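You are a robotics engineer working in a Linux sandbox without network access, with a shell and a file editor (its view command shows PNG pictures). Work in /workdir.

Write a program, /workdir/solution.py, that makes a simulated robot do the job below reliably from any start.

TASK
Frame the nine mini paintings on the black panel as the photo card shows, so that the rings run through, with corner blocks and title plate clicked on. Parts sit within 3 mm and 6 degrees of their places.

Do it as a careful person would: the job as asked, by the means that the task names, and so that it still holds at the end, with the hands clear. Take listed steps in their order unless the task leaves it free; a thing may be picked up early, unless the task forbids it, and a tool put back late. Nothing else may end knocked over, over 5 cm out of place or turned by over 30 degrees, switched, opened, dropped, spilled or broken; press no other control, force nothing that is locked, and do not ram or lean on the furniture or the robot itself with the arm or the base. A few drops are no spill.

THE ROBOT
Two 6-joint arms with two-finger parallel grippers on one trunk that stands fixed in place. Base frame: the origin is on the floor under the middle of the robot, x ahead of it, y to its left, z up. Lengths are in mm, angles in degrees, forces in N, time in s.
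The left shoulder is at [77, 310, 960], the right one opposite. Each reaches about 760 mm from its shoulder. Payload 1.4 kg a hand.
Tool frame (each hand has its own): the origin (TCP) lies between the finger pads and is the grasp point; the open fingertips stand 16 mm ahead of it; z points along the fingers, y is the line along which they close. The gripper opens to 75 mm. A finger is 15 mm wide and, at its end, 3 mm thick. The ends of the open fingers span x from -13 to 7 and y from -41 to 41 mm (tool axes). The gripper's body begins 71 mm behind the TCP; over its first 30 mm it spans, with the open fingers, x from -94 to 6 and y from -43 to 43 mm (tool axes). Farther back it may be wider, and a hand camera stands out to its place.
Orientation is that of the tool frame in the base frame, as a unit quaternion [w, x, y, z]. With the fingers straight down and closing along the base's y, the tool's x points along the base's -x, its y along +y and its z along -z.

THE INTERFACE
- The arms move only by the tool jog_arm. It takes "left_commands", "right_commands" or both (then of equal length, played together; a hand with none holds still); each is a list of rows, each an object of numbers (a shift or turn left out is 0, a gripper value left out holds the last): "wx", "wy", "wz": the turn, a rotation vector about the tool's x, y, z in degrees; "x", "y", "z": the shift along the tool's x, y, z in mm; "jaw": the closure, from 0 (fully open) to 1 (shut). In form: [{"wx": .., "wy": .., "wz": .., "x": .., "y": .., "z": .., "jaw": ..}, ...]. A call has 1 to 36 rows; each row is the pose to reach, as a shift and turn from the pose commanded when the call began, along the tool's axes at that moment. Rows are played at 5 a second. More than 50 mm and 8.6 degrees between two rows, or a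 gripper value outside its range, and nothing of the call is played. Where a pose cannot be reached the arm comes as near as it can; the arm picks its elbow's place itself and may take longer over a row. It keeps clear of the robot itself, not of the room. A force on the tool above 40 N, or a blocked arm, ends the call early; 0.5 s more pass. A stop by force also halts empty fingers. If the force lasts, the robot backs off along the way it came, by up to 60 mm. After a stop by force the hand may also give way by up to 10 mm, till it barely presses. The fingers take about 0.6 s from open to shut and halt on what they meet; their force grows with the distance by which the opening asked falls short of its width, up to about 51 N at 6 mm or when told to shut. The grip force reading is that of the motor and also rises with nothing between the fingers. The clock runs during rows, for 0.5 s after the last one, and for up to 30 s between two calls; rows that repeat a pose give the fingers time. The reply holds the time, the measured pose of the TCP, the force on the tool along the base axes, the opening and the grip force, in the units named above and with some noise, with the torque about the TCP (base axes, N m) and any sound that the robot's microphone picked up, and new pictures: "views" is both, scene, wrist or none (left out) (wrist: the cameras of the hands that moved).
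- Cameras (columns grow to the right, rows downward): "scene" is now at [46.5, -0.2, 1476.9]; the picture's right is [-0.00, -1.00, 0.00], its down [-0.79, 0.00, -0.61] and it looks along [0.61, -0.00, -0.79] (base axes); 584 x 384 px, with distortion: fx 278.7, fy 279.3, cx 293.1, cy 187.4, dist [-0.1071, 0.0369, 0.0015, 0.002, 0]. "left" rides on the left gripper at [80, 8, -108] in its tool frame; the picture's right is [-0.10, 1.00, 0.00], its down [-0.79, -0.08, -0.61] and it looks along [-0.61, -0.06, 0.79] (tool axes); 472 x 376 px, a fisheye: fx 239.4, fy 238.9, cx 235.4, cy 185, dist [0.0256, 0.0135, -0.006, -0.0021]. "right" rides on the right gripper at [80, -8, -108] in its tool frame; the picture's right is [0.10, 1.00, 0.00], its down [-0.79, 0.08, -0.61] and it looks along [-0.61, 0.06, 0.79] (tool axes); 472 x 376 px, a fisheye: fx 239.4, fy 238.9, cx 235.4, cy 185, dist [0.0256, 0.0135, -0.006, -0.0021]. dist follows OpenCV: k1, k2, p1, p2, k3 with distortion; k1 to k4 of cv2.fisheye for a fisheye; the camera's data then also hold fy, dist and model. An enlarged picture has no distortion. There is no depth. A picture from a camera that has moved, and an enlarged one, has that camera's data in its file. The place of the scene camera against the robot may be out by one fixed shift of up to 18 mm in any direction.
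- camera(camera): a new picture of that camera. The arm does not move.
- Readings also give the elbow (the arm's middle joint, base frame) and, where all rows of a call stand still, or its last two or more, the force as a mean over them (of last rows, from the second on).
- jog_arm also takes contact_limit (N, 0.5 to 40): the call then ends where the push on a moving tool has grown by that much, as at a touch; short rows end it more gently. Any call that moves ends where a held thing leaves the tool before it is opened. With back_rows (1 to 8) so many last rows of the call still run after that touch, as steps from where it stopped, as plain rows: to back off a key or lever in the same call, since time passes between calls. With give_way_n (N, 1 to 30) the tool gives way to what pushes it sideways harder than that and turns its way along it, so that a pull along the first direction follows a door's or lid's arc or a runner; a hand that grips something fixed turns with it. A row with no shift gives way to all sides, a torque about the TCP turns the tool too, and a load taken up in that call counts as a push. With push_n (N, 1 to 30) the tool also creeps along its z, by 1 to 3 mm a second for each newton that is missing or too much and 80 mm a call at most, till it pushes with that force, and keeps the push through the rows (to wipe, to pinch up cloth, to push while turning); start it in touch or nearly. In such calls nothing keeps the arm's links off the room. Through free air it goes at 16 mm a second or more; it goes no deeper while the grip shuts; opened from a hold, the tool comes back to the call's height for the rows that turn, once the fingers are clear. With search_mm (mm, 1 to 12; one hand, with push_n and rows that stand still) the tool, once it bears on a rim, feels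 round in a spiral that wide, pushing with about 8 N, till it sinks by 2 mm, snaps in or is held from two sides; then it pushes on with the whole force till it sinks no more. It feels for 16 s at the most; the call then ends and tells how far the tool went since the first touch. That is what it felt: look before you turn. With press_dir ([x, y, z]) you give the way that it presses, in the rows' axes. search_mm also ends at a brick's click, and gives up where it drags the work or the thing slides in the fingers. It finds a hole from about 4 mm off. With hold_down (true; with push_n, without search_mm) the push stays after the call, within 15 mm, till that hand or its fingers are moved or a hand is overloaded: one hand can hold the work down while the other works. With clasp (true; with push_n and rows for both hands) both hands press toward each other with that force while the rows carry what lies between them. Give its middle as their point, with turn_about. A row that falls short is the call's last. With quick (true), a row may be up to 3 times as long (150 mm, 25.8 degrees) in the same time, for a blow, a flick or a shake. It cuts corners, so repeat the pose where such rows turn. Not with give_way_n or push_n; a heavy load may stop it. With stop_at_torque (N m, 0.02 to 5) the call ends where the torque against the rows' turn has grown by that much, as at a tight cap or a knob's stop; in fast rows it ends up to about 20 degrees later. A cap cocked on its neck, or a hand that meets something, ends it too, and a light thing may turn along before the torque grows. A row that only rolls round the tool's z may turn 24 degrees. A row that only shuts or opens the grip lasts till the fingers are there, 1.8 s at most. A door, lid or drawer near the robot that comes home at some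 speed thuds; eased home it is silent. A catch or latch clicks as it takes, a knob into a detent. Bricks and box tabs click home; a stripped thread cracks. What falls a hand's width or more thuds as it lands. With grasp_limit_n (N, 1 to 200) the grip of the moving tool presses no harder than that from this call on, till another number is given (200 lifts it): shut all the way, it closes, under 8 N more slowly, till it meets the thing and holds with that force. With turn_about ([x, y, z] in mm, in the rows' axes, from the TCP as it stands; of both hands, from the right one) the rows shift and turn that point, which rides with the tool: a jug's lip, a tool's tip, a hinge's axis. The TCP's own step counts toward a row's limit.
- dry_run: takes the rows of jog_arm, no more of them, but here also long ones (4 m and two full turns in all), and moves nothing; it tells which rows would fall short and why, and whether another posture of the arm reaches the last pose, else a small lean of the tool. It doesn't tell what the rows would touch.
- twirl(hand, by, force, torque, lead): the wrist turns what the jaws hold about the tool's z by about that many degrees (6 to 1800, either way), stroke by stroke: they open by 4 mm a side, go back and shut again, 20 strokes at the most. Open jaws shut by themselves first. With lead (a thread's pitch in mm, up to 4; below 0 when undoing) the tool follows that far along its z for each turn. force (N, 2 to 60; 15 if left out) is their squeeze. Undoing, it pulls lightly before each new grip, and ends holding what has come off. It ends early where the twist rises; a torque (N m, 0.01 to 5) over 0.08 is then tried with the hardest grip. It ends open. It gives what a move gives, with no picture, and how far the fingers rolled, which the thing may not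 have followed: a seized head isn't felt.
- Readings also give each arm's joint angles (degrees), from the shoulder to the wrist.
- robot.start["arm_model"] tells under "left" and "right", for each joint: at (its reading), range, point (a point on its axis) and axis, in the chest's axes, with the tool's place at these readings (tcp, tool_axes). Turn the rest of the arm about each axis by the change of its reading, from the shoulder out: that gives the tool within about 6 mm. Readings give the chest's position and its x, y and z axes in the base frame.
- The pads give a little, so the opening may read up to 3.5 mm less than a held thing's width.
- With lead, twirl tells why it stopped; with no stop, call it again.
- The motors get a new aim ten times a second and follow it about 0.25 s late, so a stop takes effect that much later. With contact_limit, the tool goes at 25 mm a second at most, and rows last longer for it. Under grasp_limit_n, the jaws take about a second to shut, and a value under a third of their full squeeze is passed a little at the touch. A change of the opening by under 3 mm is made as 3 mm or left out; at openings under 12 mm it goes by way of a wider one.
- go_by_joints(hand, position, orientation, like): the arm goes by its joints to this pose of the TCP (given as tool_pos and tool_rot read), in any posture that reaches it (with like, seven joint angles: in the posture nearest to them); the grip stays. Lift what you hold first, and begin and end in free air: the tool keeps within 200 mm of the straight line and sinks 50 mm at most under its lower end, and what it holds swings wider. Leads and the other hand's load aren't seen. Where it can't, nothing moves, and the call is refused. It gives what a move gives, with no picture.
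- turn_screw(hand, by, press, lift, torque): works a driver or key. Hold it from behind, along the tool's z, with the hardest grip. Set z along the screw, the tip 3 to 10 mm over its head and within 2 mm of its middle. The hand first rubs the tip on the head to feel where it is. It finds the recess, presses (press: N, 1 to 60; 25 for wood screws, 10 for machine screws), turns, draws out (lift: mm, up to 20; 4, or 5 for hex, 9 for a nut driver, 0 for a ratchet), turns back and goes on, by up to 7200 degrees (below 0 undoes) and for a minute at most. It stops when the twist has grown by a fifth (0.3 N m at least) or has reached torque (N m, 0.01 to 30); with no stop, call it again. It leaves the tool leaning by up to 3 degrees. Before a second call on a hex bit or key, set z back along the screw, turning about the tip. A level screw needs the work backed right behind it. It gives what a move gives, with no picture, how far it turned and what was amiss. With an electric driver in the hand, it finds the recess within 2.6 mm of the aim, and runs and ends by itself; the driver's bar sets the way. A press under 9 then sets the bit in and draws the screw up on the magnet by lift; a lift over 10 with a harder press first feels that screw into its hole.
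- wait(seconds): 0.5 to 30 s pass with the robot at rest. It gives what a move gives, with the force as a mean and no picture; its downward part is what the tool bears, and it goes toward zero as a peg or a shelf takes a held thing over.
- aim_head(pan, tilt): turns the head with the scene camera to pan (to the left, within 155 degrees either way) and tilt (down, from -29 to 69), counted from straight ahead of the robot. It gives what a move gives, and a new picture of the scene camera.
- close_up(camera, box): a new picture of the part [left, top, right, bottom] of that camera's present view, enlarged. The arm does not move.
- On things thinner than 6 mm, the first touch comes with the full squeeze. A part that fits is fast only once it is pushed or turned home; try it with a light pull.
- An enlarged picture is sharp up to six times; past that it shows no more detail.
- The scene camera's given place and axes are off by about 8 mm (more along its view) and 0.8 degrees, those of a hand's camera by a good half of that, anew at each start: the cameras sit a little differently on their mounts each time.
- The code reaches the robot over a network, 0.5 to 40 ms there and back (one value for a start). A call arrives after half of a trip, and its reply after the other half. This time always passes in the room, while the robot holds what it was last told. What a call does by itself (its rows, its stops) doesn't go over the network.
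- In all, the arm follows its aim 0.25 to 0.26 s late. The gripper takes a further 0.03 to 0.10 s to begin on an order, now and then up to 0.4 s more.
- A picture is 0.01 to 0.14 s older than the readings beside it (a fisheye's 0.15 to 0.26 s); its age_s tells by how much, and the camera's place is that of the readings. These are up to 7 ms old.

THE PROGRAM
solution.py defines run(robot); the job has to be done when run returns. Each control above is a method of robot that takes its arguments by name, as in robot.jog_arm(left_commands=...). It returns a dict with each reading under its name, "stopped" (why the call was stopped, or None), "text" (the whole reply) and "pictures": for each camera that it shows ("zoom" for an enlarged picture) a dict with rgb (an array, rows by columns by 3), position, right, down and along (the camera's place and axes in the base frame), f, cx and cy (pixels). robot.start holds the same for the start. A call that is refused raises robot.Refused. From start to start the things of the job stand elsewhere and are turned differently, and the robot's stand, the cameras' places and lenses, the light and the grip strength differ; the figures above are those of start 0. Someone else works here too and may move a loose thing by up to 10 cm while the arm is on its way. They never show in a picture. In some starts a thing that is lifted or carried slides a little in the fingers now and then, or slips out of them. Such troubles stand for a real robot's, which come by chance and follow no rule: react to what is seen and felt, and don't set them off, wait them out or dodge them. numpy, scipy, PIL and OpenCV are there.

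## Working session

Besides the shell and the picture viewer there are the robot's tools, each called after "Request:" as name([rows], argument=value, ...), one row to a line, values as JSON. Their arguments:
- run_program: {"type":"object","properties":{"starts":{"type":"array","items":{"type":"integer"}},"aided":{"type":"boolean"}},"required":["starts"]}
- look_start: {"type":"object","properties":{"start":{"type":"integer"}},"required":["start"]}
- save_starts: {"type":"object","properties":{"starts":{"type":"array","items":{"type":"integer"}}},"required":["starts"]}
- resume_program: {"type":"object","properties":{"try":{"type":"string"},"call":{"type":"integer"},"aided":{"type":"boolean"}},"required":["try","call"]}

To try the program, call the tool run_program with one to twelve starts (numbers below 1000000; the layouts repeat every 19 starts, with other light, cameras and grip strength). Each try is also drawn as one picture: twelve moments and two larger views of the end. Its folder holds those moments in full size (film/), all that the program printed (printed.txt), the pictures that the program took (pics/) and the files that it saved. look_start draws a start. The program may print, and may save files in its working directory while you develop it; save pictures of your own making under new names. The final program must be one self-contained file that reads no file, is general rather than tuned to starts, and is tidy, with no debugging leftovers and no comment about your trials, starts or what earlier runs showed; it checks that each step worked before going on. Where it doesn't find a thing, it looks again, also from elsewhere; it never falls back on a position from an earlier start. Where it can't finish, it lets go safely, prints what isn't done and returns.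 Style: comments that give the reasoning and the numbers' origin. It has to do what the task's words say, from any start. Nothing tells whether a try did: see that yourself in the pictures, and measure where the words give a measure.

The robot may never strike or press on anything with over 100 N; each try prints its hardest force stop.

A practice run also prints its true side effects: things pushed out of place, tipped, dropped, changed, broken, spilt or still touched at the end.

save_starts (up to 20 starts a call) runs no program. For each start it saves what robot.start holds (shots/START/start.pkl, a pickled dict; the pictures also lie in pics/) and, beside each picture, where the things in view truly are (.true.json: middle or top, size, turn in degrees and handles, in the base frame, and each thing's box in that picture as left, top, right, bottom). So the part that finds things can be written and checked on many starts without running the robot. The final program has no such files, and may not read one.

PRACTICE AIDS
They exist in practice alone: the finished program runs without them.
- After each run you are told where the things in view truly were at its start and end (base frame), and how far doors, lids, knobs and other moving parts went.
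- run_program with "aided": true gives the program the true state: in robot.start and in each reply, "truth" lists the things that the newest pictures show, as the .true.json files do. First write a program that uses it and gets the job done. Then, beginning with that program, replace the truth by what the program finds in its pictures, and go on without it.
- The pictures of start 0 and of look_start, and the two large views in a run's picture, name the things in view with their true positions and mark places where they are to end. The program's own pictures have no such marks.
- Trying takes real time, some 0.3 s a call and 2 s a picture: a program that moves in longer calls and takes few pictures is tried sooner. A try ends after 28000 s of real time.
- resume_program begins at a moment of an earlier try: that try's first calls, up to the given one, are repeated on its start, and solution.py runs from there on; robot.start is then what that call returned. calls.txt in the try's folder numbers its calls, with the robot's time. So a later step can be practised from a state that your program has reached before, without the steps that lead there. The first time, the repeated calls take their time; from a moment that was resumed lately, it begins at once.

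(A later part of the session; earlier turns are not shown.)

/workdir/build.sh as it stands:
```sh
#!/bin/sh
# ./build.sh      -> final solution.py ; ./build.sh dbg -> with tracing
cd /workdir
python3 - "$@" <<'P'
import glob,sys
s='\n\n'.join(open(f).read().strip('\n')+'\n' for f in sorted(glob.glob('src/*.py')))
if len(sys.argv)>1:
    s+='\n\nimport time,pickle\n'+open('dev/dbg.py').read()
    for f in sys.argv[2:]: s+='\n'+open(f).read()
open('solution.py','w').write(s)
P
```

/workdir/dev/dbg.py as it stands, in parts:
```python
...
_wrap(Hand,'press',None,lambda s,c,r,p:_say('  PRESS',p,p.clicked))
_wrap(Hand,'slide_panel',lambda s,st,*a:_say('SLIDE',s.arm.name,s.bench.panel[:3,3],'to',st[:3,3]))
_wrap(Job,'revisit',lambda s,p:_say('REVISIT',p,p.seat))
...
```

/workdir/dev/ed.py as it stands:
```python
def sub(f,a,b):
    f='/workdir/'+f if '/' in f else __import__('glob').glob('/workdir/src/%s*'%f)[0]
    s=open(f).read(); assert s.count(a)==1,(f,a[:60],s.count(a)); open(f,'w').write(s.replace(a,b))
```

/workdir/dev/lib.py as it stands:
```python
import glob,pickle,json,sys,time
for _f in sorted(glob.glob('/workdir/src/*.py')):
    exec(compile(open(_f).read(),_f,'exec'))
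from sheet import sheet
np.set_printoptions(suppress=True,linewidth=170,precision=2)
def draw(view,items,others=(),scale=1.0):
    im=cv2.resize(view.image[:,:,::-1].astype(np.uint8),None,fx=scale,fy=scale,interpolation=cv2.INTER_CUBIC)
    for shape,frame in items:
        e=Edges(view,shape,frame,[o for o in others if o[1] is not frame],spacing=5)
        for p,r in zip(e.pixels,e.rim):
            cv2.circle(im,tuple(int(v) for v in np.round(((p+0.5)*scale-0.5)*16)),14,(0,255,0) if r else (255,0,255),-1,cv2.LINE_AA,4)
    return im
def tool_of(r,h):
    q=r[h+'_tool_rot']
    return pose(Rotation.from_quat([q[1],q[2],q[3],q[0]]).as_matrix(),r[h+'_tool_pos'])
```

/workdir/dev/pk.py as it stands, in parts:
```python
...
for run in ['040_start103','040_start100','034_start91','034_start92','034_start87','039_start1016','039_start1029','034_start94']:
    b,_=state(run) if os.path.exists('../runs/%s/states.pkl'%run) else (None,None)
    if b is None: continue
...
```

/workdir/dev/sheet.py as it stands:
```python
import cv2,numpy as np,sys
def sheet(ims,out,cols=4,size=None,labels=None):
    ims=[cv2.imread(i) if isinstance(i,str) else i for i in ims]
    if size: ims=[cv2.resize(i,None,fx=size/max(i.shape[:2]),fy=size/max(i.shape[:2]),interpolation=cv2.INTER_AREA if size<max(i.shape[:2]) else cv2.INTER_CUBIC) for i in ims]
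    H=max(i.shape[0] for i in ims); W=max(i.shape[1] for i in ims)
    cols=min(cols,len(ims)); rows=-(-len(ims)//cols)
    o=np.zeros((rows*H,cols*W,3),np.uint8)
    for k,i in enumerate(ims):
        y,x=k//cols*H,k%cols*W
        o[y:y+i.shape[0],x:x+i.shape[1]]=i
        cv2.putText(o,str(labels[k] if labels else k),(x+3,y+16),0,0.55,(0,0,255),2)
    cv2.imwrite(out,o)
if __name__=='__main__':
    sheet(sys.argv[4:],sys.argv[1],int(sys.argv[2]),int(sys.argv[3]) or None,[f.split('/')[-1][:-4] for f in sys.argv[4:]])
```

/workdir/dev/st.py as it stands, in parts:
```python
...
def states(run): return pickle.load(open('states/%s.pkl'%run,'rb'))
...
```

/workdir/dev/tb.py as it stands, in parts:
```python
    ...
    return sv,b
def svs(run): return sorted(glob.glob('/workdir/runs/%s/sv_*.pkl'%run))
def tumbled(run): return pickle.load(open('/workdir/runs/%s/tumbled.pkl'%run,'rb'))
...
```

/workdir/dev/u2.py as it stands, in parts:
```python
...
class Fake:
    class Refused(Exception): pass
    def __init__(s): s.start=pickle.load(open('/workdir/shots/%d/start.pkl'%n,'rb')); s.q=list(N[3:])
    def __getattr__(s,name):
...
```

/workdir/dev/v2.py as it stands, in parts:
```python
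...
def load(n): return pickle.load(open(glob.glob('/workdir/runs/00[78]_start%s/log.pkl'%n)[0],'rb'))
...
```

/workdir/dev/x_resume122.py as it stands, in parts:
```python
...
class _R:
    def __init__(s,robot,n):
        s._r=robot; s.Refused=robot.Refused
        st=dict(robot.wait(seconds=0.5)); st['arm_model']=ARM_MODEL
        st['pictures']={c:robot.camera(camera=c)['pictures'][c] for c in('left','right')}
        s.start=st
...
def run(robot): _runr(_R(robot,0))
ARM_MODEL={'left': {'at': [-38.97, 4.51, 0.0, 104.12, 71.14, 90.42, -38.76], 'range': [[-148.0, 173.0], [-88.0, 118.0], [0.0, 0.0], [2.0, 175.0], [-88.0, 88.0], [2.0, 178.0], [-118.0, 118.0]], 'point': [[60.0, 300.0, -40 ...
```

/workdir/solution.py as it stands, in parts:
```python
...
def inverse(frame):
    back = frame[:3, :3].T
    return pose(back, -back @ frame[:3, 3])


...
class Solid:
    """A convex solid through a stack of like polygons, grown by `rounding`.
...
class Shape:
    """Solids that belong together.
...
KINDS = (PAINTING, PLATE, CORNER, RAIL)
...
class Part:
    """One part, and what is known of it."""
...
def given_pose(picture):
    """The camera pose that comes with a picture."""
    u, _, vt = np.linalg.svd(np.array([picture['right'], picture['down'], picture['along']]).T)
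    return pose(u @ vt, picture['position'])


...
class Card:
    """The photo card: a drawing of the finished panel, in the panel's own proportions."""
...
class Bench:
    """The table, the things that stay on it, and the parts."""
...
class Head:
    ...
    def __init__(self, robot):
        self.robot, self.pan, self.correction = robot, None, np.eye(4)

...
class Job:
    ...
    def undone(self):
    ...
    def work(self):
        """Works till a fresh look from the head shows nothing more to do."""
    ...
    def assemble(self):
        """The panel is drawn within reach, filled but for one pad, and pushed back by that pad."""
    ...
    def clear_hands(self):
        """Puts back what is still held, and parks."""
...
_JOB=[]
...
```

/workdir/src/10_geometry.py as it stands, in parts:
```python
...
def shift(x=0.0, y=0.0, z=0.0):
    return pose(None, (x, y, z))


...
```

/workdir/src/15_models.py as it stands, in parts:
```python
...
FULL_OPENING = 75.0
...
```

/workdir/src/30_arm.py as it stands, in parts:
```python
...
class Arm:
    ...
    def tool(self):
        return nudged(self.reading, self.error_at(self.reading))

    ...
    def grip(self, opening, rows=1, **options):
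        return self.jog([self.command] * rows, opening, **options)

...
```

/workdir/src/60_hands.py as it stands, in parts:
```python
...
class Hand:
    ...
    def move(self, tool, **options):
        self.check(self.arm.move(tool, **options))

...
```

```bash
cd /workdir && grep -n "stands on its cap" -A1 src/50_plan.py; grep -n "(115, 82)" -B5 src/15_models.py; python3 - <<'E'
import pickle
s=pickle.load(open('/workdir/shots/122/start.pkl','rb'))
t=open('/workdir/dev/x_resume.py').read()
t=t[:t.index('ARM_MODEL={')]+'ARM_MODEL=%r\n'%s['arm_model']
open('/workdir/dev/x_resume122.py','w').write(t)
E
./build.sh dbg dev/x_resume122.py; python3 - <<'E'
L=[l.split() for l in open('/workdir/runs/057_start122/calls.txt')]
run=0
for l in L:
    run=run+1 if l[3]=='close_up' else 0
    if run==6: print('survey ends call',l[0],'t',l[1])
E
sed -n 70,120p dev/dbg.py
```

```text
58:        if lean % 10 == 0 and abs(lean) < 60:  # by the stem, for one that stands on its cap
59-            grasps[CORNER].append(Grasp(CORNER.flip @ turn(z=yaw) @ pinch(24, 7, 12, lean), 26, lean, 0, False))
77-# From standing on its cap it falls that way at a lean of over atan(17 / 15.5) = 48 degrees.
78-CORNER = Kind('corner block', Shape(block(26, 26, 0, 27, seams=(1,)),
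79-                                    block(34, 34, 26.5, 35, rounding=2.0, creases=0.2), plain=True),
80-              [turn(z=90 * k) @ shift(FRAME_LINE, FRAME_LINE) for k in range(4)],
81-              same=90, entry=PEG_TOP, squeeze=30, clicks=True, lyings=[82, 180],
82:              drops=[(82, 82), (115, 82), (180, 180)])
survey ends call 9 t 6.7
survey ends call 206 t 261.0
survey ends call 316 t 402.6
survey ends call 498 t 638.5
survey ends call 671 t 881.8
survey ends call 702 t 922.5
_HOME=[]
def _a_home(s,c,r,sv,p,fit):
    _HOME.append('%s%d:%.2f/%.1f/%.1f%s'%(p.kind.name[:2],p.seat,s.score(sv,p.kind,fit),*apart(fit.pose,p.pose),'' if r else '!!'))
_wrap(Bench,'seems_home',None,_a_home)
_wrap(Bench,'review',None,lambda s,c,r,sv,*a:(_HOME and _say('  home',*_HOME),_HOME.clear()))
_tinit=Trouble.__init__
def _ti(s,*a): _tinit(s,*a); _say('TROUBLE',*a)
Trouble.__init__=_ti
_wrap(Hand,'lower',None,lambda s,c,r,*a,**k:_say('  lower short',r if r is None else round(r,1),'F',s.arm.force))
_wrap(Hand,'shut',None,lambda s,c,r,w,q:_say('  shut',w,s.arm.opening))
_wrap(Arm,'find_fingers',_clr,lambda s,c,r:_say('mount',s.name,_best('mount'),twist_between(s.mount,inverse(r.pose)@s.mount)))
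def _b_step(s,st): _say('STEP',st.part,st.part.pose[:3,3],st.arm.name,'cost %.1f lean %d seat'%(st.cost,st.grasp.lean),st.seat,st.push or st.goal[:3,3],'real %.0f'%(time.time()-_T0))
_wrap(Job,'carry_out',_b_step)
_SURVEYS=[]
def _b_sv(s,survey,*a,**k):
    v=survey.view; _dump(_JOB[-1],s)
    pickle.dump(dict(pic=dict(v.picture,rgb=cv2.imencode('.png',v.picture['rgb'])[1]),camera=v.camera,opening=_JOB[-1].active.arm.opening,screens=[(p,m) for _,p,m in v.screens],state=_STATES.pop()),open('sv_%04d.pkl'%len(_LOG),'wb'))
def _a_sv(s,c,r,survey,*a,**k):
    os.makedirs('ov',exist_ok=True); th=s.things(); im=_draw(survey.view,th,th); cv2.imwrite('ov/%04d_survey.jpg'%len(_LOG),im[0:600,60:1620] if im.shape[1]>1500 else im); _FITS.clear()
    _say('survey',len(s.parts),'new',[str(p) for p in r or []] if len(r or [])<6 else len(r),'panel',s.panel[:3,3],round(heading(s.panel[:3,0]),1),'edge',s.edge[:3,3])
_wrap(Bench,'find_parts',_b_sv,_a_sv)
_run=run
def run(robot):
    try: _run(Rec(robot))
    except Exception: _say(traceback.format_exc()); raise
    finally:
        pickle.dump(dict(log=_LOG,cases=_CASES,seen=_SEEN),open('log.pkl','wb')); _say('END real %.0f'%(time.time()-_T0))
def _a_pull(s,c,r,p): _say('  PULL',p,'F',s.arm._f,*['%.2f'%f[0].support for f in _FITS[:2]])
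_wrap(Hand,'try_pull',_clr,_a_pull)
_wrap(Arm,'close_up',None,lambda s,c,r,*a,**k:setattr(s,'_f',s.force))
_STATES=[]
def _dump(j,b=None):
    b=b or j.bench
    _STATES.append(dict(call=len(_LOG),panel=b.panel,edge=b.edge,boards=list(b.boards),level=b.level,span=list(b.span),sides=b.sides,origin=b.origin,handle=b.handle,
        stand=(b.stand[0].solids[0].rings,b.stand[1]),misses=[(k.name,p) for k,p in b.misses],card=b.card.__dict__,
        parts=[dict(kind=p.kind.name,**{k:v for k,v in p.__dict__.items() if k not in('kind','shape','grip')}) for p in b.parts],
        arms=[dict(errors=a.errors.copy(),failures=list(a.failures),mount=a.mount,base=a.base) for a in j.arms]))
    pickle.dump(_STATES,open('states.pkl','wb'))
_pinit=Planner.__init__
_JOB=[]
_wrap(Job,'run',lambda s:_JOB.append(s))
def _pi(s,*a,**k):
    if _JOB and (not _STATES or _STATES[-1]['call']!=len(_LOG)): _dump(_JOB[-1])
    _pinit(s,*a,**k)
Planner.__init__=_pi
```

```bash
cd /workdir && sed -i "s/lambda s,st,\*a:_say('SLIDE'/lambda s,st,*a,**k:_say('SLIDE'/" dev/dbg.py && ./build.sh dbg dev/x_resume122.py && grep -c "lambda s,st,\*a,\*\*k" solution.py
```

```text
1
```

Request:
resume_program(try="057_start122", call=671)

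```text
start 122: the program ran to its end; ended at 894 s after 26 calls; force stops 0; side effects: none; picture: runs/059_start122/film.png
truly, at the start (base frame, mm): backing panel middle [564.0, 85.0, 754.0], turned -180.0 degrees; mini painting middle [594.0, 495.0, 757.0], turned -64.0 degrees; mini painting middle [355.0, 201.0, 748.0], turned 72.0 degrees; mini painting middle [564.0, 409.0, 757.0], turned 8.0 degrees; mini painting middle [661.0, 280.0, 753.0], turned 2.0 degrees; mini painting middle [602.0, 602.0, 748.0], turned -110.0 degrees; mini painting middle [421.0, 330.0, 757.0], turned 73.0 degrees; mini painting middle [369.0, 593.0, 748.0], turned -102.0 degrees; mini painting middle [403.0, 400.0, 757.0], turned 178.0 degrees; mini painting middle [496.0, 342.0, 757.0], turned -89.0 degrees; frame rail middle [520.0, -106.0, 762.0], turned -2.0 degrees; frame rail middle [575.0, -154.0, 762.0], turned 178.0 degrees; frame rail middle [517.0, -206.0, 762.0], turned -2.0 degrees; frame rail middle [515.0, -256.0, 762.0], turned -2.0 degrees; corner block middle [352.0, -412.0, 757.0], turned -55.0 degrees; corner block middle [591.0, -428.0, 757.0], turned 178.0 degrees
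truly, at the end (base frame, mm): 
Not done: the panel or the photo card is nowhere to be seen.
```

Request:
resume_program(try="057_start122", call=316)

```text
start 122: the program ran to its end; ended at 1775 s after 994 calls; force stops 0; side effects: np corner on the floor; picture: runs/060_start122/film.png
truly, at the start (base frame, mm): backing panel middle [564.0, 85.0, 754.0], turned -180.0 degrees; mini painting middle [594.0, 495.0, 757.0], turned -64.0 degrees; mini painting middle [355.0, 201.0, 748.0], turned 72.0 degrees; mini painting middle [564.0, 409.0, 757.0], turned 8.0 degrees; mini painting middle [661.0, 280.0, 753.0], turned 2.0 degrees; mini painting middle [602.0, 602.0, 748.0], turned -110.0 degrees; mini painting middle [421.0, 330.0, 757.0], turned 73.0 degrees; mini painting middle [369.0, 593.0, 748.0], turned -102.0 degrees; mini painting middle [403.0, 400.0, 757.0], turned 178.0 degrees; mini painting middle [496.0, 342.0, 757.0], turned -89.0 degrees; frame rail middle [520.0, -106.0, 762.0], turned -2.0 degrees; frame rail middle [575.0, -154.0, 762.0], turned 178.0 degrees; frame rail middle [517.0, -206.0, 762.0], turned -2.0 degrees; frame rail middle [515.0, -256.0, 762.0], turned -2.0 degrees; corner block middle [352.0, -412.0, 757.0], turned -55.0 degrees; corner block middle [591.0, -428.0, 757.0], turned 178.0 degrees
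truly, at the end (base frame, mm): backing panel middle [432.0, 83.0, 754.0], turned -178.0 degrees; mini painting middle [499.0, 5.0, 768.0], turned -178.0 degrees; mini painting middle [435.0, 2.0, 768.0], turned -178.0 degrees; mini painting middle [564.0, 409.0, 757.0], turned 8.0 degrees; mini painting middle [497.0, 68.0, 768.0], turned -178.0 degrees; mini painting middle [433.0, 67.0, 768.0], turned -178.0 degrees; mini painting middle [369.0, 65.0, 768.0], turned -178.0 degrees; mini painting middle [495.0, 133.0, 768.0], turned -178.0 degrees; mini painting middle [431.0, 130.0, 768.0], turned -178.0 degrees; mini painting middle [367.0, 129.0, 768.0], turned -178.0 degrees; frame rail middle [430.0, 178.0, 765.0], turned 2.0 degrees; frame rail middle [544.0, 70.0, 765.0], turned -88.0 degrees; frame rail middle [322.0, 64.0, 765.0], turned 92.0 degrees; frame rail middle [436.0, -44.0, 765.0], turned 2.0 degrees; corner block middle [176.0, -662.0, 15.0], turned -74.0 degrees; corner block middle [319.0, 174.0, 770.0], turned -88.0 degrees
Looking again: the rail is fast on the panel after all
Looking again: the rail is fast on the panel after all
Looking again: the fingers did not close on the part
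Looking again: the fingers did not close on the part
Looking again: the fingers did not close on the part
Looking again: the hand does not get to its place
Looking again: the fingers did not close on the part
Looking again: the hand does not get to its place
Looking again: the rail is fast on the panel after all
Looking again: the fingers came down on something
Looking again: the fingers did not close on the part
Looking again: the rail is fast on the panel after all
Looking again: the rail is fast on the panel after all
Looking again: the rail is fast on the panel after all
Looking again: the fingers came down on something
Looking again: the title plate is fast on the panel after all
Not done: 1 x painting not in place; 2 x corner block not in place
```

```bash
cd /workdir && grep -n "STEP\|TROUBLE\|survey\|REVISIT\|PULL\|   !" runs/060_start122/trace.txt | cut -c1-220 | head -120
```

```text
4:  11   406 survey 18 new 18 panel [415.4  70.3 772.5] -179.9 edge [282.4  70.3 760.9]
11:  30   446 STEP rail [421.9 -42.1 777.9] right cost 4.4 lean 0 seat None [ 400.  -370.   760.9] real 421
17:  43   460    ! ['heard: pop']
19:  45   462 TROUBLE the rail is fast on the panel after all
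20:  45   462   PULL rail F [-0.4  0.1 -5. ] 0.29 0.71
21:  52   467 survey 18 new [] panel [416.9  69.1 772.5] -179.4 edge [282.4  70.3 760.9]
22:  52   467 STEP rail [415.9 180.2 772.5] left cost 3.7 lean 0 seat 1 [-111.    0.    0.] real 449
28:  66   486 TROUBLE the rail is fast on the panel after all
29:  66   486   PULL rail F [-1.2 -1.3 -6.2] 0.70 0.70
30:  73   490 survey 18 new [] panel [417.5  69.  772.5] -179.6 edge [282.4  70.3 760.9]
31:  73   490 STEP rail [300.1  66.1 789.3] left cost 2.9 lean -5 seat 1 [-111.    0.    0.] real 479
42:  92   514 TROUBLE the fingers did not close on the part
44:  99   520 survey 18 new ['rail'] panel [417.5  69.2 772.5] -179.6 edge [282.4  70.3 760.9]
45:  99   520 STEP rail [291.7  70.3 812.7] left cost 2.9 lean -15 seat 1 [-111.    0.    0.] real 510
57: 118   547 TROUBLE the fingers did not close on the part
59: 125   553 survey 18 new ['rail'] panel [417.5  69.  772.5] -179.6 edge [282.4  70.3 760.9]
60: 125   553 STEP rail [291.8  70.2 812.4] left cost 3.7 lean -5 seat 1 [-111.    0.    0.] real 542
69: 141   578 TROUBLE the fingers did not close on the part
72: 148   583 survey 18 new ['rail'] panel [417.5  69.  772.5] -179.6 edge [282.4  70.3 760.9]
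73: 148   583 STEP rail [291.6  70.4 812.7] left cost 4.3 lean -25 seat 1 [-111.    0.    0.] real 572
82: 163   604 TROUBLE the hand does not get to its place
83: 170   611 survey 18 new ['rail'] panel [417.5  69.  772.5] -179.6 edge [282.4  70.3 760.9]
84: 170   611 STEP rail [295.7  71.6 801.7] left cost 3.7 lean -15 seat 1 [-111.    0.    0.] real 600
92: 183   634 TROUBLE the fingers did not close on the part
95: 190   639 survey 18 new ['rail'] panel [417.5  69.  772.5] -179.6 edge [282.4  70.3 760.9]
96: 190   639 STEP rail [299.8  75.  790.4] left cost 4.0 lean 15 seat 1 [-111.    0.    0.] real 627
103: 205   660 TROUBLE the hand does not get to its place
105: 212   666 survey 18 new ['rail'] panel [417.5  69.2 772.5] -179.6 edge [282.4  70.3 760.9]
106: 212   666 STEP rail [299.9  73.  790.2] left cost 4.9 lean 10 seat 1 [-111.    0.    0.] real 657
115: 229   693 TROUBLE the rail is fast on the panel after all
116: 229   693   PULL rail F [ 0.3 -0.4 -6.8] 0.15 0.23
117: 236   698 survey 17 new [] panel [417.5  69.  772.5] -179.6 edge [282.4  70.3 760.9]
119: 241   711 survey 17 new [] panel [417.5  69.  772.5] -179.6 edge [282.4  70.3 760.9]
121: 246   722 survey 17 new [] panel [417.5  69.  772.5] -179.6 edge [282.4  70.3 760.9]
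123: 251   732 survey 17 new [] panel [417.5  69.  772.5] -179.6 edge [282.4  70.3 760.9]
125: 256   743 survey 17 new [] panel [417.5  69.  772.5] -179.6 edge [282.4  70.3 760.9]
127: 262   758 survey 17 new [] panel [417.5  69.  772.5] -179.6 edge [282.4  70.3 760.9]
129: 267   768 survey 17 new [] panel [417.5  69.  772.5] -179.6 edge [282.4  70.3 760.9]
131: 272   777 survey 17 new [] panel [417.5  69.  772.5] -179.6 edge [282.4  70.3 760.9]
133: 277   787 survey 17 new [] panel [417.5  69.  772.5] -179.6 edge [282.4  70.3 760.9]
134: 277   787 STEP corner block [303.1 -42.3 784.1] left cost 4.0 lean 0 seat None [470.  400.  769.9] real 812
138: 288   811    ! ["stopped in row 5 (left hand): the force on the tool changed by as much as was asked; the commanded pose now lies on the row's line, as far along as the tool got"]
141: 291   813    ! ["stopped in row 1 (left hand): the force on the tool changed by as much as was asked; the commanded pose now lies on the row's line, as far along as the tool got"]
142: 292   814    ! ["stopped in row 1 (left hand): the force on the tool changed by as much as was asked; the commanded pose now lies on the row's line, as far along as the tool got"]
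143: 293   816    ! ["stopped in row 2 (left hand): the force on the tool changed by as much as was asked; the commanded pose now lies on the row's line, as far along as the tool got"]
145: 294   817 TROUBLE the fingers came down on something
147: 301   821 survey 18 new ['corner block', 'corner block', 'rail'] panel [417.5  69.  772.5] -179.6 edge [282.4  70.3 760.9]
148: 301   821 STEP rail [298.1  71.8 794.3] right cost 4.4 lean -5 seat None [ 400.  -370.   760.9] real 851
156: 317   848 TROUBLE the fingers did not close on the part
159: 324   854 survey 18 new ['rail'] panel [417.5  69.  772.5] -179.6 edge [282.4  70.3 760.9]
160: 324   854 STEP rail [300.   65.8 789.4] left cost 4.9 lean -15 seat 1 [-111.    0.    0.] real 885
168: 341   881 TROUBLE the rail is fast on the panel after all
169: 341   881   PULL rail F [-0.3  0.8 -7.1] 0.30 0.62
170: 348   887 survey 18 new ['corner block', 'rail'] panel [416.3  67.6 772.5] -178.9 edge [282.4  70.3 760.9]
171: 348   887 STEP rail [299.5  55.1 788.3] right cost 5.5 lean 15 seat None [ 400.  -370.   760.9] real 926
181: 363   912    ! ['heard: pop']
183: 368   917 TROUBLE the rail is fast on the panel after all
184: 368   917   PULL rail F [ 1.   0.7 -7. ] 0.37 0.66
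186: 375   923 survey 18 new ['corner block', 'rail'] panel [416.1  67.1 772.5] -178.8 edge [282.4  70.3 760.9]
187: 375   923 STEP rail [305.1  64.4 772.5] right cost 5.1 lean 5 seat None [ 400.  -370.   760.9] real 969
194: 390   949 TROUBLE the rail is fast on the panel after all
195: 390   949   PULL rail F [ 0.4  0.3 -5.3] 0.45 0.75
196: 397   955 survey 18 new ['corner block'] panel [415.8  66.7 772.5] -178.6 edge [282.4  70.3 760.9]
197: 397   955 STEP title plate [404.5 210.5 784.1] left cost 5.6 lean 0 seat None (array([9.9, 1. , 0. ]), 0) real 1008
200: 404   969    ! ["stopped in row 5 (left hand): the force on the tool changed by as much as was asked; the commanded pose now lies on the row's line, as far along as the tool got"]
201: 405   970    ! ["stopped in row 1 (left hand): the force on the tool changed by as much as was asked; the commanded pose now lies on the row's line, as far along as the tool got"]
203: 406   971    ! ["stopped in row 1 (left hand): the force on the tool changed by as much as was asked; the commanded pose now lies on the row's line, as far along as the tool got"]
205: 407   972    ! ["stopped in row 1 (left hand): the force on the tool changed by as much as was asked; the commanded pose now lies on the row's line, as far along as the tool got"]
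207: 408   974 TROUBLE the fingers came down on something
208: 415   977 survey 18 new [] panel [415.8  66.7 772.5] -178.6 edge [282.4  70.3 760.9]
210: 415   977 STEP title plate [408.2 212.1 772.6] left cost 2.4 lean 0 seat 0 [   0. -145.    0.] real 1030
216: 429   995 TROUBLE the title plate is fast on the panel after all
217: 429   995   PULL title plate F [ 0.2 -0.3 -5.8] 0.38 0.45
218: 436   999 survey 18 new [] panel [415.8  67.  772.5] -178.6 edge [282.4  70.3 760.9]
220: 436   999 REVISIT corner block 3
224: 444  1015    ! ['heard: snap']
226: 445  1016 STEP painting 8 [386.9 400.2 770.1] left cost 1.2 lean 0 seat 7 [  0.  -64.    7.5] real 1077
250: 475  1047 STEP painting 7 [354.2 593.4 760.9] left cost 1.2 lean 0 seat 6 [-64.  -64.    7.5] real 1118
268: 499  1077 STEP painting 9 [479.7 341.9 770.1] left cost 1.2 lean 0 seat 8 [ 64.  -64.    7.5] real 1154
286: 523  1105 STEP painting 6 [404.6 330.3 769.9] left cost 1.2 lean 0 seat 5 [64.   0.   7.5] real 1190
304: 547  1132 STEP painting 2 [399.1 466.8 770.1] left cost 1.3 lean 5 seat 1 [ 0.  64.   7.5] real 1223
325: 574  1165 STEP painting 1 [578.5 494.7 770. ] left cost 4.2 lean 25 seat 0 [-64.   64.    7.5] real 1262
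343: 598  1196 STEP rail [ 556.6 -154.5  770. ] right cost 9.1 lean 35 seat 1 [-111.    0.    0.] real 1298
361: 623  1233 STEP corner block [ 350.7 -303.3  769.9] right cost 1.5 lean -10 seat 1 [-111.  111.    0.] real 1338
386: 658  1277    ! ['heard: snap']
388: 659  1279 STEP painting 4 [641.8 278.2 768.2] left cost 9.0 lean 45 seat None [400.  330.  769.9] real 1395
396: 677  1311 STEP painting 4 [400.  330.  769.9] left cost 1.5 lean 5 seat 3 [-64.    0.    7.5] real 1425
420: 707  1346 STEP painting 5 [587.  601.7 761. ] left cost 10.2 lean 40 seat None [400.  330.  769.9] real 1471
428: 726  1387 STEP painting 5 [400.  330.  769.9] left cost 1.2 lean 0 seat 4 [0.  0.  7.5] real 1508
446: 750  1412 STEP corner block [ 410.6 -416.   795.9] right cost 19.3 lean -10 seat None [ 400.  -175.9  802.6] real 1544
454: 775  1449 survey 17 new [] panel [415.9  66.8 772.6] -178.5 edge [282.4  70.3 760.9]
457: 780  1458 survey 17 new [] panel [415.9  66.8 772.6] -178.5 edge [282.4  70.3 760.9]
459: 785  1466 survey 17 new [] panel [415.9  66.8 772.6] -178.5 edge [282.4  70.3 760.9]
461: 790  1472 survey 17 new [] panel [415.9  66.8 772.6] -178.5 edge [282.4  70.3 760.9]
463: 795  1480 survey 17 new [] panel [415.9  66.8 772.6] -178.5 edge [282.4  70.3 760.9]
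464: 797  1492    ! ['heard: thud, thud']
466: 801  1494 survey 17 new [] panel [415.9  66.8 772.6] -178.5 edge [282.4  70.3 760.9]
468: 806  1501 survey 17 new [] panel [415.9  66.8 772.6] -178.5 edge [282.4  70.3 760.9]
470: 811  1508 survey 17 new [] panel [415.9  66.8 772.6] -178.5 edge [282.4  70.3 760.9]
472: 816  1515 survey 17 new [] panel [415.9  66.8 772.6] -178.5 edge [282.4  70.3 760.9]
473: 823  1526 survey 17 new [] panel [416.   66.7 772.6] -178.6 edge [282.4  70.3 760.9]
475: 829  1526 survey 17 new [] panel [415.9  66.9 772.6] -178.5 edge [282.4  70.3 760.9]
478: 834  1540 survey 17 new [] panel [415.9  66.9 772.6] -178.5 edge [282.4  70.3 760.9]
480: 839  1547 survey 17 new [] panel [415.9  66.9 772.6] -178.5 edge [282.4  70.3 760.9]
482: 844  1554 survey 17 new [] panel [415.9  66.9 772.6] -178.5 edge [282.4  70.3 760.9]
484: 849  1562 survey 17 new [] panel [415.9  66.9 772.6] -178.5 edge [282.4  70.3 760.9]
486: 855  1576 survey 17 new [] panel [415.9  66.9 772.6] -178.5 edge [282.4  70.3 760.9]
488: 860  1583 survey 17 new [] panel [415.9  66.9 772.6] -178.5 edge [282.4  70.3 760.9]
490: 865  1590 survey 17 new [] panel [415.9  66.9 772.6] -178.5 edge [282.4  70.3 760.9]
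492: 870  1596 survey 17 new [] panel [415.9  66.9 772.6] -178.5 edge [282.4  70.3 760.9]
493: 877  1607 survey 17 new [] panel [416.   66.8 772.6] -178.6 edge [282.4  70.3 760.9]
495: 883  1607 survey 17 new [] panel [415.9  66.9 772.6] -178.5 edge [282.4  70.3 760.9]
498: 888  1620 survey 17 new [] panel [415.9  66.9 772.6] -178.5 edge [282.4  70.3 760.9]
500: 893  1628 survey 17 new [] panel [415.9  66.9 772.6] -178.5 edge [282.4  70.3 760.9]
502: 898  1634 survey 17 new [] panel [415.9  66.9 772.6] -178.5 edge [282.4  70.3 760.9]
504: 903  1644 survey 17 new [] panel [415.9  66.9 772.6] -178.5 edge [282.4  70.3 760.9]
506: 909  1657 survey 17 new [] panel [415.9  66.9 772.6] -178.5 edge [282.4  70.3 760.9]
508: 914  1664 survey 17 new [] panel [415.9  66.9 772.6] -178.5 edge [282.4  70.3 760.9]
510: 919  1671 survey 17 new [] panel [415.9  66.9 772.6] -178.5 edge [282.4  70.3 760.9]
512: 924  1679 survey 17 new [] panel [415.9  66.9 772.6] -178.5 edge [282.4  70.3 760.9]
```

View /workdir/runs/060_start122/film.png

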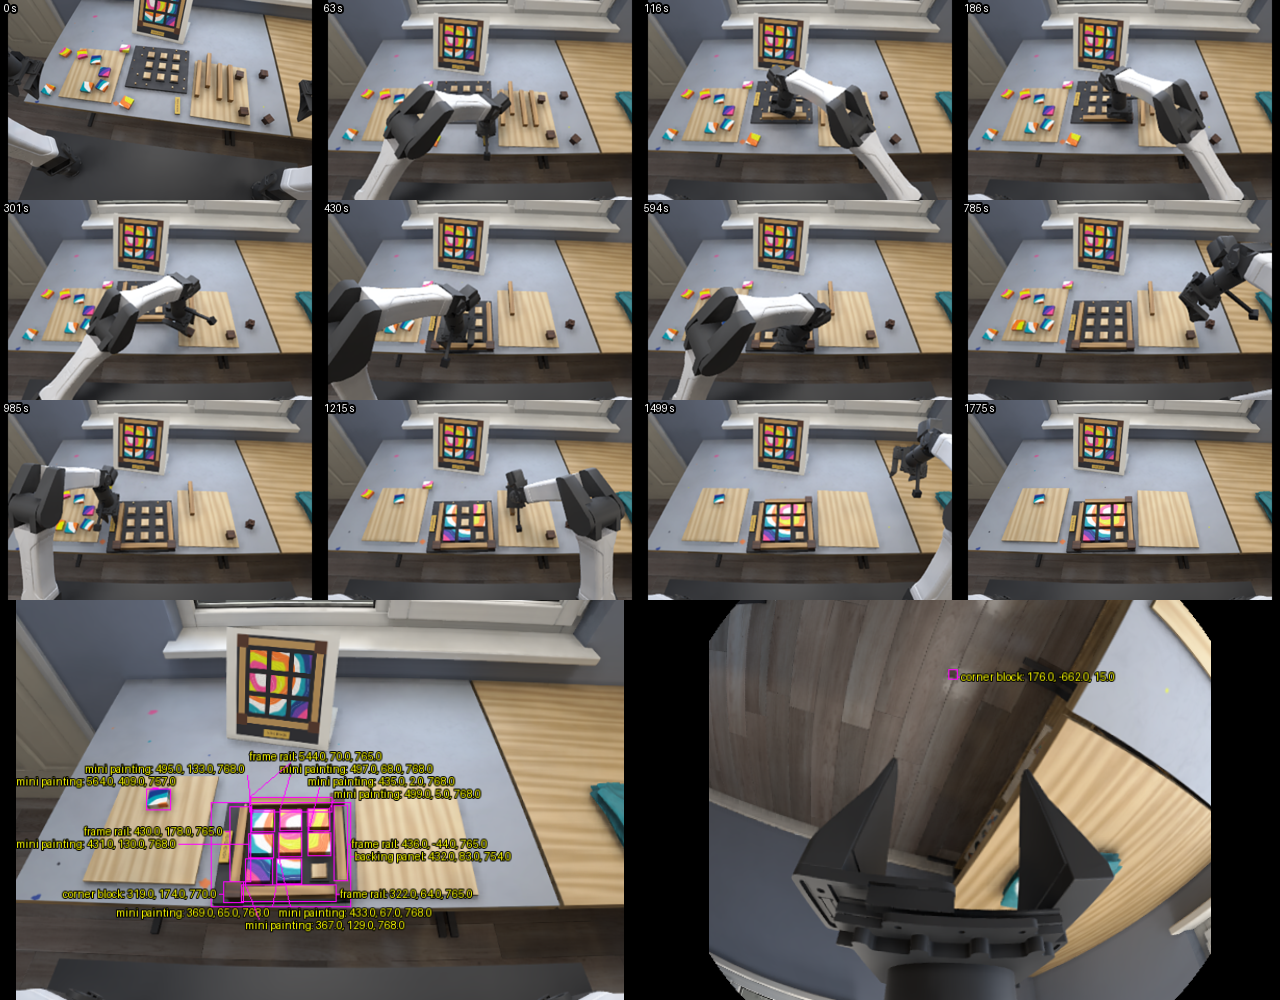

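```bash
cd /workdir && sed -n 446,456p runs/060_start122/trace.txt | cut -c1-200; python3 - <<'E'
import pickle,numpy as np
L=pickle.load(open('/workdir/runs/060_start122/log.pkl','rb'))['log']
for i in range(750,800):
    e=L[i]; r=e['reply']
    if e['name']=='jog_arm' and 'right_commands' in e['args']:
        print(i+1,len(e['args']['right_commands']),e['args']['right_commands'][-1].get('jaw'),r['right_tool_pos'],'w',r['right_grip_width'],'gf',r['right_gripper_force'],'F',r['right_wrist_force'],r['stopped'] and r['stopped'][:60],r.get('heard'))
E
ls runs/060_start122/ov | awk -F_ '$1>=750 && $1<=776'; python3 dev/sheet.py view/s.jpg 4 380 $(ls runs/060_start122/ov/* | awk -F'[/_]' '$5>=750 && $5<=774')
```

```text
 750  1412 STEP corner block [ 410.6 -416.   795.9] right cost 19.3 lean -10 seat None [ 400.  -175.9  802.6] real 1544
 754  1424   loc corn s0.89 n196/4 arm [ 1.1  1.1  1.3  0.  -0.7 -0. ] thing [-1.6 -3.3 -0.1  0.   0.3  0.3]
 757  1426   loc corn s0.90 n207/1 arm [ 0.   0.3  0.6  0.  -0.1 -0. ] thing [-0.1 -0.8 -0.1 -0.   0.1 -0.1]
 758  1428   lower short 0.1 F [-2.2  0.1 -0.2]
 759  1430   shut 26 25.5
 762  1432   load s0.87 n173/9 [-1.3 -0.  -0.1  0.2  0.1 -0.3] w 25.5
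 765  1440   load s0.68 n175/9 [ 0. -0.  0.  0.  0. -0.] w 25.5
 766  1441   lower short -0.2 F [-1.5 -1.1  0.4]
 775  1449 survey 17 new [] panel [415.9  66.8 772.6] -178.5 edge [282.4  70.3 760.9]
 775  1449   home pa8:0.81/0.1/0.5 pa3:0.95/0.3/0.4 pa1:0.97/0.8/0.2 pa4:0.94/0.5/0.2 pa7:0.82/0.4/0.2 pa5:0.84/0.5/0.3 pa0:0.96/0.7/0.1 pa6:0.84/0.9/0.3 ra1:0.95/0.5/0.0
 780  1458   loc panel s0.70 n376/4 arm [-1.  -2.1  0.6  0.1 -0.7 -0. ] thing [ 0.1  0.4 -0.  -0.   0.  -0. ]
752 11 0.33333333333333337 [433.5, -412.1, 811.5] w 50.4 gf 0.1 F [-0.7, 0.2, -0.2] None None
755 3 None [428.5, -420.5, 794.8] w 50.4 gf 0.1 F [-1.0, -0.3, -0.4] None None
758 6 None [427.3, -421.9, 770.8] w 50.4 gf 0.1 F [-2.2, 0.1, -0.2] None None
759 3 1.0 [427.7, -423.0, 770.2] w 25.5 gf 27.3 F [0.6, 0.8, -0.4] None None
760 3 None [426.9, -421.9, 787.4] w 25.5 gf 27.0 F [-0.4, -0.2, -0.7] None None
763 26 None [415.9, -170.3, 792.1] w 25.5 gf 26.7 F [-1.1, -0.5, 0.8] None None
766 4 None [415.7, -169.8, 779.3] w 25.5 gf 27.1 F [-1.5, -1.1, 0.4] None None
767 3 0.5666666666666667 [415.5, -169.1, 779.5] w 33.6 gf 7.6 F [0.6, -0.2, 0.3] None None
768 4 None [414.9, -187.8, 790.8] w 33.6 gf 7.6 F [1.5, -0.5, -1.3] None None
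769 26 None [141.4, -571.7, 939.0] w 33.6 gf 7.2 F [-0.9, 0.3, -0.4] None None
797 9 0.0 [355.4, -344.8, 988.9] w 75.0 gf 0.1 F [-1.1, 0.0, -0.6] None thud, thud
0750_insppain.jpg
0750_panel.jpg
0754_corn.jpg
0757_corn.jpg
0762_holdcorn.jpg
0765_holdcorn.jpg
0775_survey.jpg
```

View /workdir/view/s.jpg

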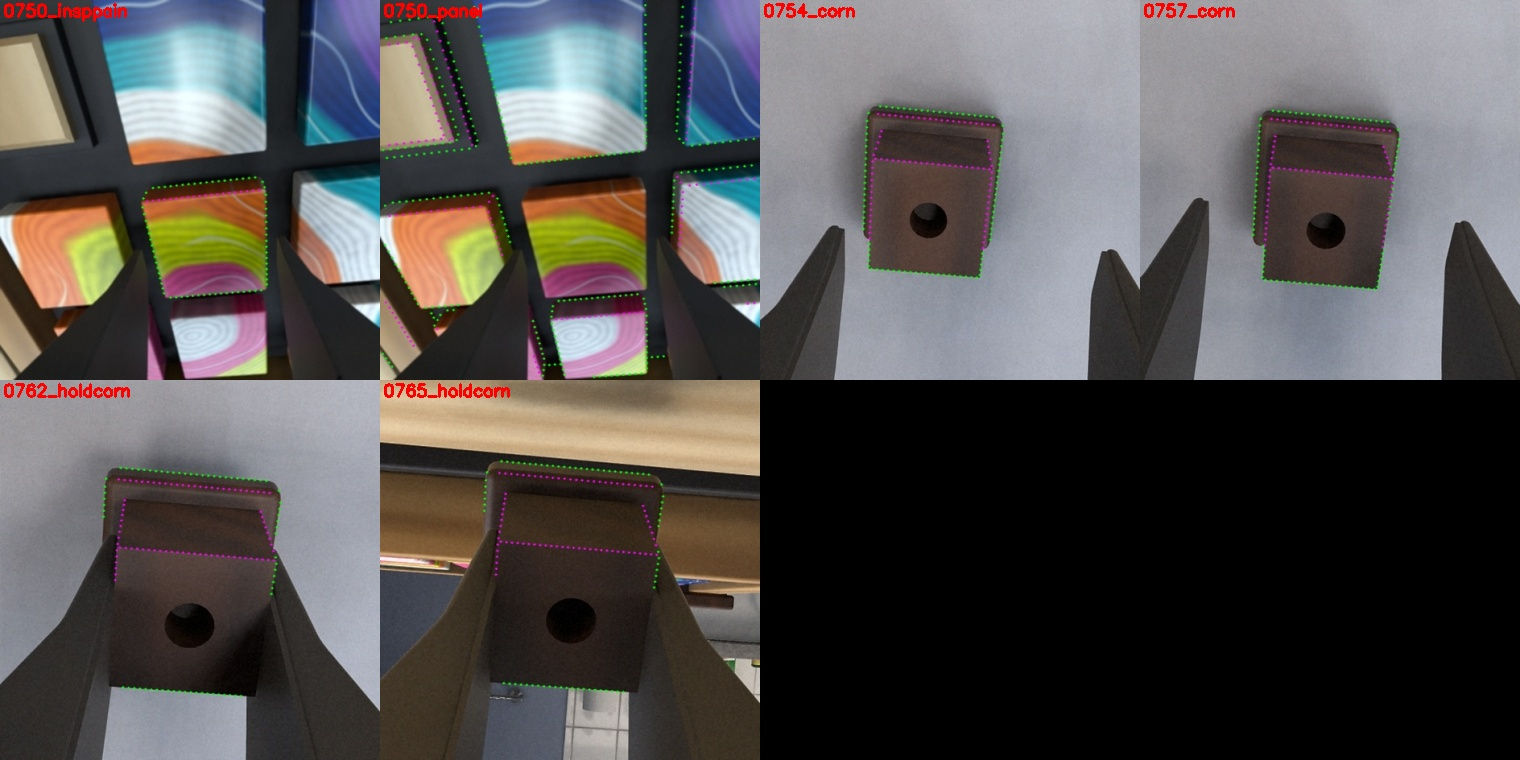

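```bash
cd /workdir && python3 - <<'E'
import pickle,numpy as np,glob
rows=[]
for f in sorted(glob.glob('runs/*/log.pkl')):
    try: L=pickle.load(open(f,'rb'))['log']
    except Exception as e: continue
    if int(f.split('/')[1][:3])<20: continue
    last={}
    for i,e in enumerate(L):
        r=e['reply']
        if e['name']!='jog_arm': continue
        for h in('left','right'):
            c=e['args'].get(h+'_commands')
            if c and c[-1].get('jaw') is not None and h in last and len(c)==3:
                ask=75*(1-c[-1]['jaw'])
                if abs(ask-last[h][0]-7)<0.3 and last[h][1]>10: rows.append((f.split('/')[1],i+1,last[h][0],r[h+'_grip_width']-ask,r[h+'_gripper_force']))
            last[h]=(r[h+'_grip_width'],r[h+'_gripper_force'])
a=np.array([r[2:] for r in rows]); print(len(a)); print(np.percentile(a[:,1],[0,1,10,50,90,99,100])); print(np.percentile(a[:,2],[0,1,10,50,90,99,100]))
for r in rows:
    if abs(r[4])>1.5: print(r[0],r[1],'%.1f %.1f %.1f'%r[2:])
E
```

```text
1056
[-1.  -0.3 -0.2  0.   0.1  0.2  1.1]
[0.  0.  0.  0.1 0.1 0.3 7.6]
060_start122 767 25.5 1.1 7.6
```

```bash
cd /workdir/dev && python3 - <<'E'
from ed import sub
sub('60','''        arm.grip(min(arm.opening + 7, FULL_OPENING), 3)
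        arm.move(shift(*22 * away) @ arm.tool(), step=8)
''','''        for _ in range(3):
            arm.grip(min(arm.opening + 7, FULL_OPENING), 3)
            if arm.squeeze < 3:  # free fingers read under 1 N; a part that tips can wedge its wider end between them
                break
        arm.move(shift(*22 * away) @ arm.tool(), step=8)
''')
sub('30','''        self.opening = reply[self.name + '_grip_width']
''','''        self.opening, self.squeeze = reply[self.name + '_grip_width'], reply[self.name + '_gripper_force']
''')
E
cat x_back.py | cut -c1-200; cat st.py | cut -c1-200; cat x_deaf.py | cut -c1-200 | head -20
```

```text
_fl=Head.first_look
def _fl2(s):
    b=_fl(s); b.origin=shift(175,-42,0)@b.panel@turn(z=-4); b.origin[:2,3]=(b.panel[0,3]+160,b.panel[1,3]-42); b.handle=7
    for p in b.parts:
        if p.seat is not None: p.home=p.clicked=True
    _say('overhang',b.overhang()); return b
Head.first_look=_fl2
_jog=Arm.jog
def _j(s,*a,**k):
    r=_jog(s,*a,**k)
    if _SL: _say('    slide',s.reading[:3,3],'lead',s.command[:3,3]-s.reading[:3,3],'F',s.force)
    return r
Arm.jog=_j; _SL=[]
_wrap(Hand,'slide_panel',lambda *a:_SL.append(1),lambda *a:_SL.clear())
_fp=find_panel
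_FULL=Shape(*PANEL.solids,*[s.moved(k.seats[i],0.4) for k in KINDS for i in range(len(k.seats)) if (k,i)!=(PAINTING,7) for s in k.shape.solids])
def find_panel(survey,shape,*a): return _fp(survey,_FULL if shape is PANEL else shape,*a)
_b0=Bench.find_parts
def _bf(s,survey,*a,**k):
    if not s.parts:
        for kind in KINDS:
            for i,f in enumerate(kind.seats):
                if (kind,i)!=(PAINTING,7):
                    p=Part(kind,s.panel@f,i if kind is PAINTING else None); p.seat=i; p.looks=5; s.parts.append(p)
    return _b0(s,survey,*a,**k)
Bench.find_parts=_bf
from fin import *
KN={k.name:k for k in KINDS}
_cards={}
def card_of(run):
    if run not in _cards:
        N=names(run)
        for i,n in enumerate(N[:40]):
            if 'zoom' in n and i and 'scene' in N[i-1] and pic(run,n)['f']>900:
                q=pic(run,n); _cards[run]=Card.find(View(q,given_pose(q)))
                if _cards[run]: break
    return _cards.get(run)
def states(run): return pickle.load(open('states/%s.pkl'%run,'rb'))
def view_at(e): return View(dict(rgb=cv2.imdecode(e['image'],1),f=e['f'],cx=e['centre'][0],cy=e['centre'][1]),e['camera'])
def bench_at(run,s,sv=None):
    b=Bench.__new__(Bench); b.card=card_of(run)
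    for k in('panel','edge','boards','level','span'): setattr(b,k,s[k])
    b.hints=[]; b.span=list(b.span); b.stand=(Shape(Solid(s['stand'][0])),s['stand'][1]); b.misses=[(KN[k],p) for k,p in s['misses']]; b.parts=[]
    for d in s['parts']:
        p=Part(KN[d['kind']],d['pose'],d['cell']); p.seat,p.home,p.clicked,p.looks=d['seat'],d['home'],d['clicked'],d['looks']; b.parts.append(p)
    if sv is not None and 'find_sides' in globals(): b.sides=find_sides(sv,b.edge)
    return b
RUNS=sorted(os.path.basename(f)[:-4] for f in glob.glob('states/*.pkl'))
def head_survey(v,level=750): return Survey(v,table_grid(level,8)[25:85,45:170])
def firsts():
    """first head views: (name, view, card)"""
    import sv as _s
    from v2 import load
    for n in range(19,38):
        v=_s.scene(n); L=load(n); p=[e['reply']['pictures']['zoom'] for e in L['log'] if e['tag']=='card'][0]; c=Card.find(View(p,given_pose(p)))
        if c is None:
            p=[e['reply']['pictures']['scene'] for e in L['log'] if e['tag']=='head'][0]
            p=dict(p,rgb=cv2.undistort(p['rgb'],np.array([[p['f'],0,p['cx']],[0,p['f'],p['cy']],[0,0,1]]),np.array(p['dist'])),model=None); c=Card.find(View(p,given_pose(p)))
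        yield n,v,c
    for d in sorted(glob.glob('../runs/01[3678]*')):
        run=os.path.basename(d); p=stitched([pic(run,n) for n in surveys(run)[0]]); yield int(run.split('start')[1]),View(p,given_pose(p)),card_of(run)
def first_bench(v,c,find=True):
    sv=head_survey(v); f=find_panel(sv,PANEL,750,45); fix=turn_about(turn_onto(f.pose[:3,2],Z_AXIS),v.camera[:3,3]); v.camera=fix@v.camera
    c.frame=fix@c.frame; b=Bench(sv,fix@f.pose,c)
    if find: b.find_parts(sv)
    return sv,b
Arm.listen=lambda s,reply:None
_asm=Job.advance
def _adv(s):
    if sum(p.clicked for p in s.bench.parts)>=3: raise SystemExit_()
    return _asm(s)
class SystemExit_(Exception): pass
Job.advance=_adv
_run2=run
def run(robot):
    try: _run2(robot)
    except SystemExit_: print('stopped test')
```

```bash
cd /workdir/dev && cat > mk_state.py <<'E'
"""mk_state.py RUN CALL OUT: a harness that goes on from a dbg run's state at that call"""
from lib import *
import base64,zlib
run,call,out=sys.argv[1],int(sys.argv[2]),sys.argv[3]; n=int(run.split('start')[1]); D='/workdir/runs/'+run
S=[s for s in pickle.load(open(D+'/states.pkl','rb')) if s['call']<=call][-1]; print('state of call',S['call'])
sv=pickle.load(open(sorted(glob.glob(D+'/sv_*.pkl'))[0],'rb')); S['correction']=inverse(given_pose(sv['pic']))@sv['camera']
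model=pickle.load(open('/workdir/shots/%d/start.pkl'%n,'rb'))['arm_model']
t=open('x_resume.py').read(); t=t[:t.index('ARM_MODEL={')]+'ARM_MODEL=%r\n'%model
t+='import base64,zlib\n_S=pickle.loads(zlib.decompress(base64.b64decode(%r)))\n'%base64.b64encode(zlib.compress(pickle.dumps(S)))
t+='''
def _restore(j):
    _JOB.append(j); s=_S; KN={k.name:k for k in KINDS}
    b=Bench.__new__(Bench); b.card=Card.__new__(Card); b.card.__dict__.update(s['card'])
    for k in('panel','edge','boards','level','span','sides','origin','handle'): setattr(b,k,s[k])
    b.hints=[]; b.stand=(Shape(Solid(s['stand'][0])),s['stand'][1]); b.misses=[(KN[k],p) for k,p in s['misses']]; b.parts=[]
    for d in s['parts']:
        p=Part(KN[d['kind']],d['pose']); p.__dict__.update({k:v for k,v in d.items() if k!='kind'}); b.parts.append(p)
    j.bench=b; j.head.correction=s['correction']
    for h,a in zip(j.hands,s['arms']):
        h.bench=b; h.ready=True; h.arm.errors=a['errors'].copy(); h.arm.trusted=a['errors'].copy(); h.arm.mount=a['mount']; h.arm.doubt=h.arm.doubt/9
    try: _test(j)
    finally: j.clear_hands()
    print(j.undone())
def _test(j): j.assemble()
Job.run=_restore
'''
open(out,'w').write(t)
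E
python3 mk_state.py 060_start122 750 x_state.py && cat > x_few.py <<'E'
def _test(j):
    j.MOST_STEPS=6; j.MOST_SEARCHES=1; j.work()
E
cd .. && ./build.sh dbg dev/x_state.py dev/x_few.py && python3 -c "
import ast;ast.parse(open('/workdir/solution.py').read())"; ls -la solution.py
```

```text
state of call 750
-rw-r--r-- 1 agent agent 241678 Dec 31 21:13 solution.py
```

Request:
resume_program(try="060_start122", call=1066)

```text
start 122: the program ran to its end; ended at 1530 s after 96 calls; force stops 0; side effects: none; picture: runs/061_start122/film.png
truly, at the start (base frame, mm): backing panel middle [564.0, 85.0, 754.0], turned -180.0 degrees; mini painting middle [594.0, 495.0, 757.0], turned -64.0 degrees; mini painting middle [355.0, 201.0, 748.0], turned 72.0 degrees; mini painting middle [564.0, 409.0, 757.0], turned 8.0 degrees; mini painting middle [661.0, 280.0, 753.0], turned 2.0 degrees; mini painting middle [602.0, 602.0, 748.0], turned -110.0 degrees; mini painting middle [421.0, 330.0, 757.0], turned 73.0 degrees; mini painting middle [369.0, 593.0, 748.0], turned -102.0 degrees; mini painting middle [403.0, 400.0, 757.0], turned 178.0 degrees; mini painting middle [496.0, 342.0, 757.0], turned -89.0 degrees; frame rail middle [520.0, -106.0, 762.0], turned -2.0 degrees; frame rail middle [575.0, -154.0, 762.0], turned 178.0 degrees; frame rail middle [517.0, -206.0, 762.0], turned -2.0 degrees; frame rail middle [515.0, -256.0, 762.0], turned -2.0 degrees; corner block middle [352.0, -412.0, 757.0], turned -55.0 degrees; corner block middle [591.0, -428.0, 757.0], turned 178.0 degrees
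truly, at the end (base frame, mm): backing panel middle [432.0, 83.0, 754.0], turned -178.0 degrees; mini painting middle [499.0, 5.0, 768.0], turned -178.0 degrees; mini painting middle [435.0, 2.0, 768.0], turned -178.0 degrees; mini painting middle [564.0, 409.0, 757.0], turned 8.0 degrees; mini painting middle [497.0, 68.0, 768.0], turned -178.0 degrees; mini painting middle [433.0, 67.0, 768.0], turned -178.0 degrees; mini painting middle [369.0, 65.0, 768.0], turned -178.0 degrees; mini painting middle [495.0, 133.0, 768.0], turned -178.0 degrees; mini painting middle [431.0, 130.0, 768.0], turned -178.0 degrees; mini painting middle [367.0, 129.0, 768.0], turned -178.0 degrees; frame rail middle [430.0, 178.0, 765.0], turned 2.0 degrees; frame rail middle [544.0, 70.0, 765.0], turned -88.0 degrees; frame rail middle [322.0, 64.0, 765.0], turned 92.0 degrees; frame rail middle [436.0, -44.0, 765.0], turned 2.0 degrees; corner block middle [541.0, 181.0, 770.0], turned -88.0 degrees; corner block middle [319.0, 174.0, 770.0], turned -88.0 degrees
['1 x painting not in place', '1 x corner block not in place']
```

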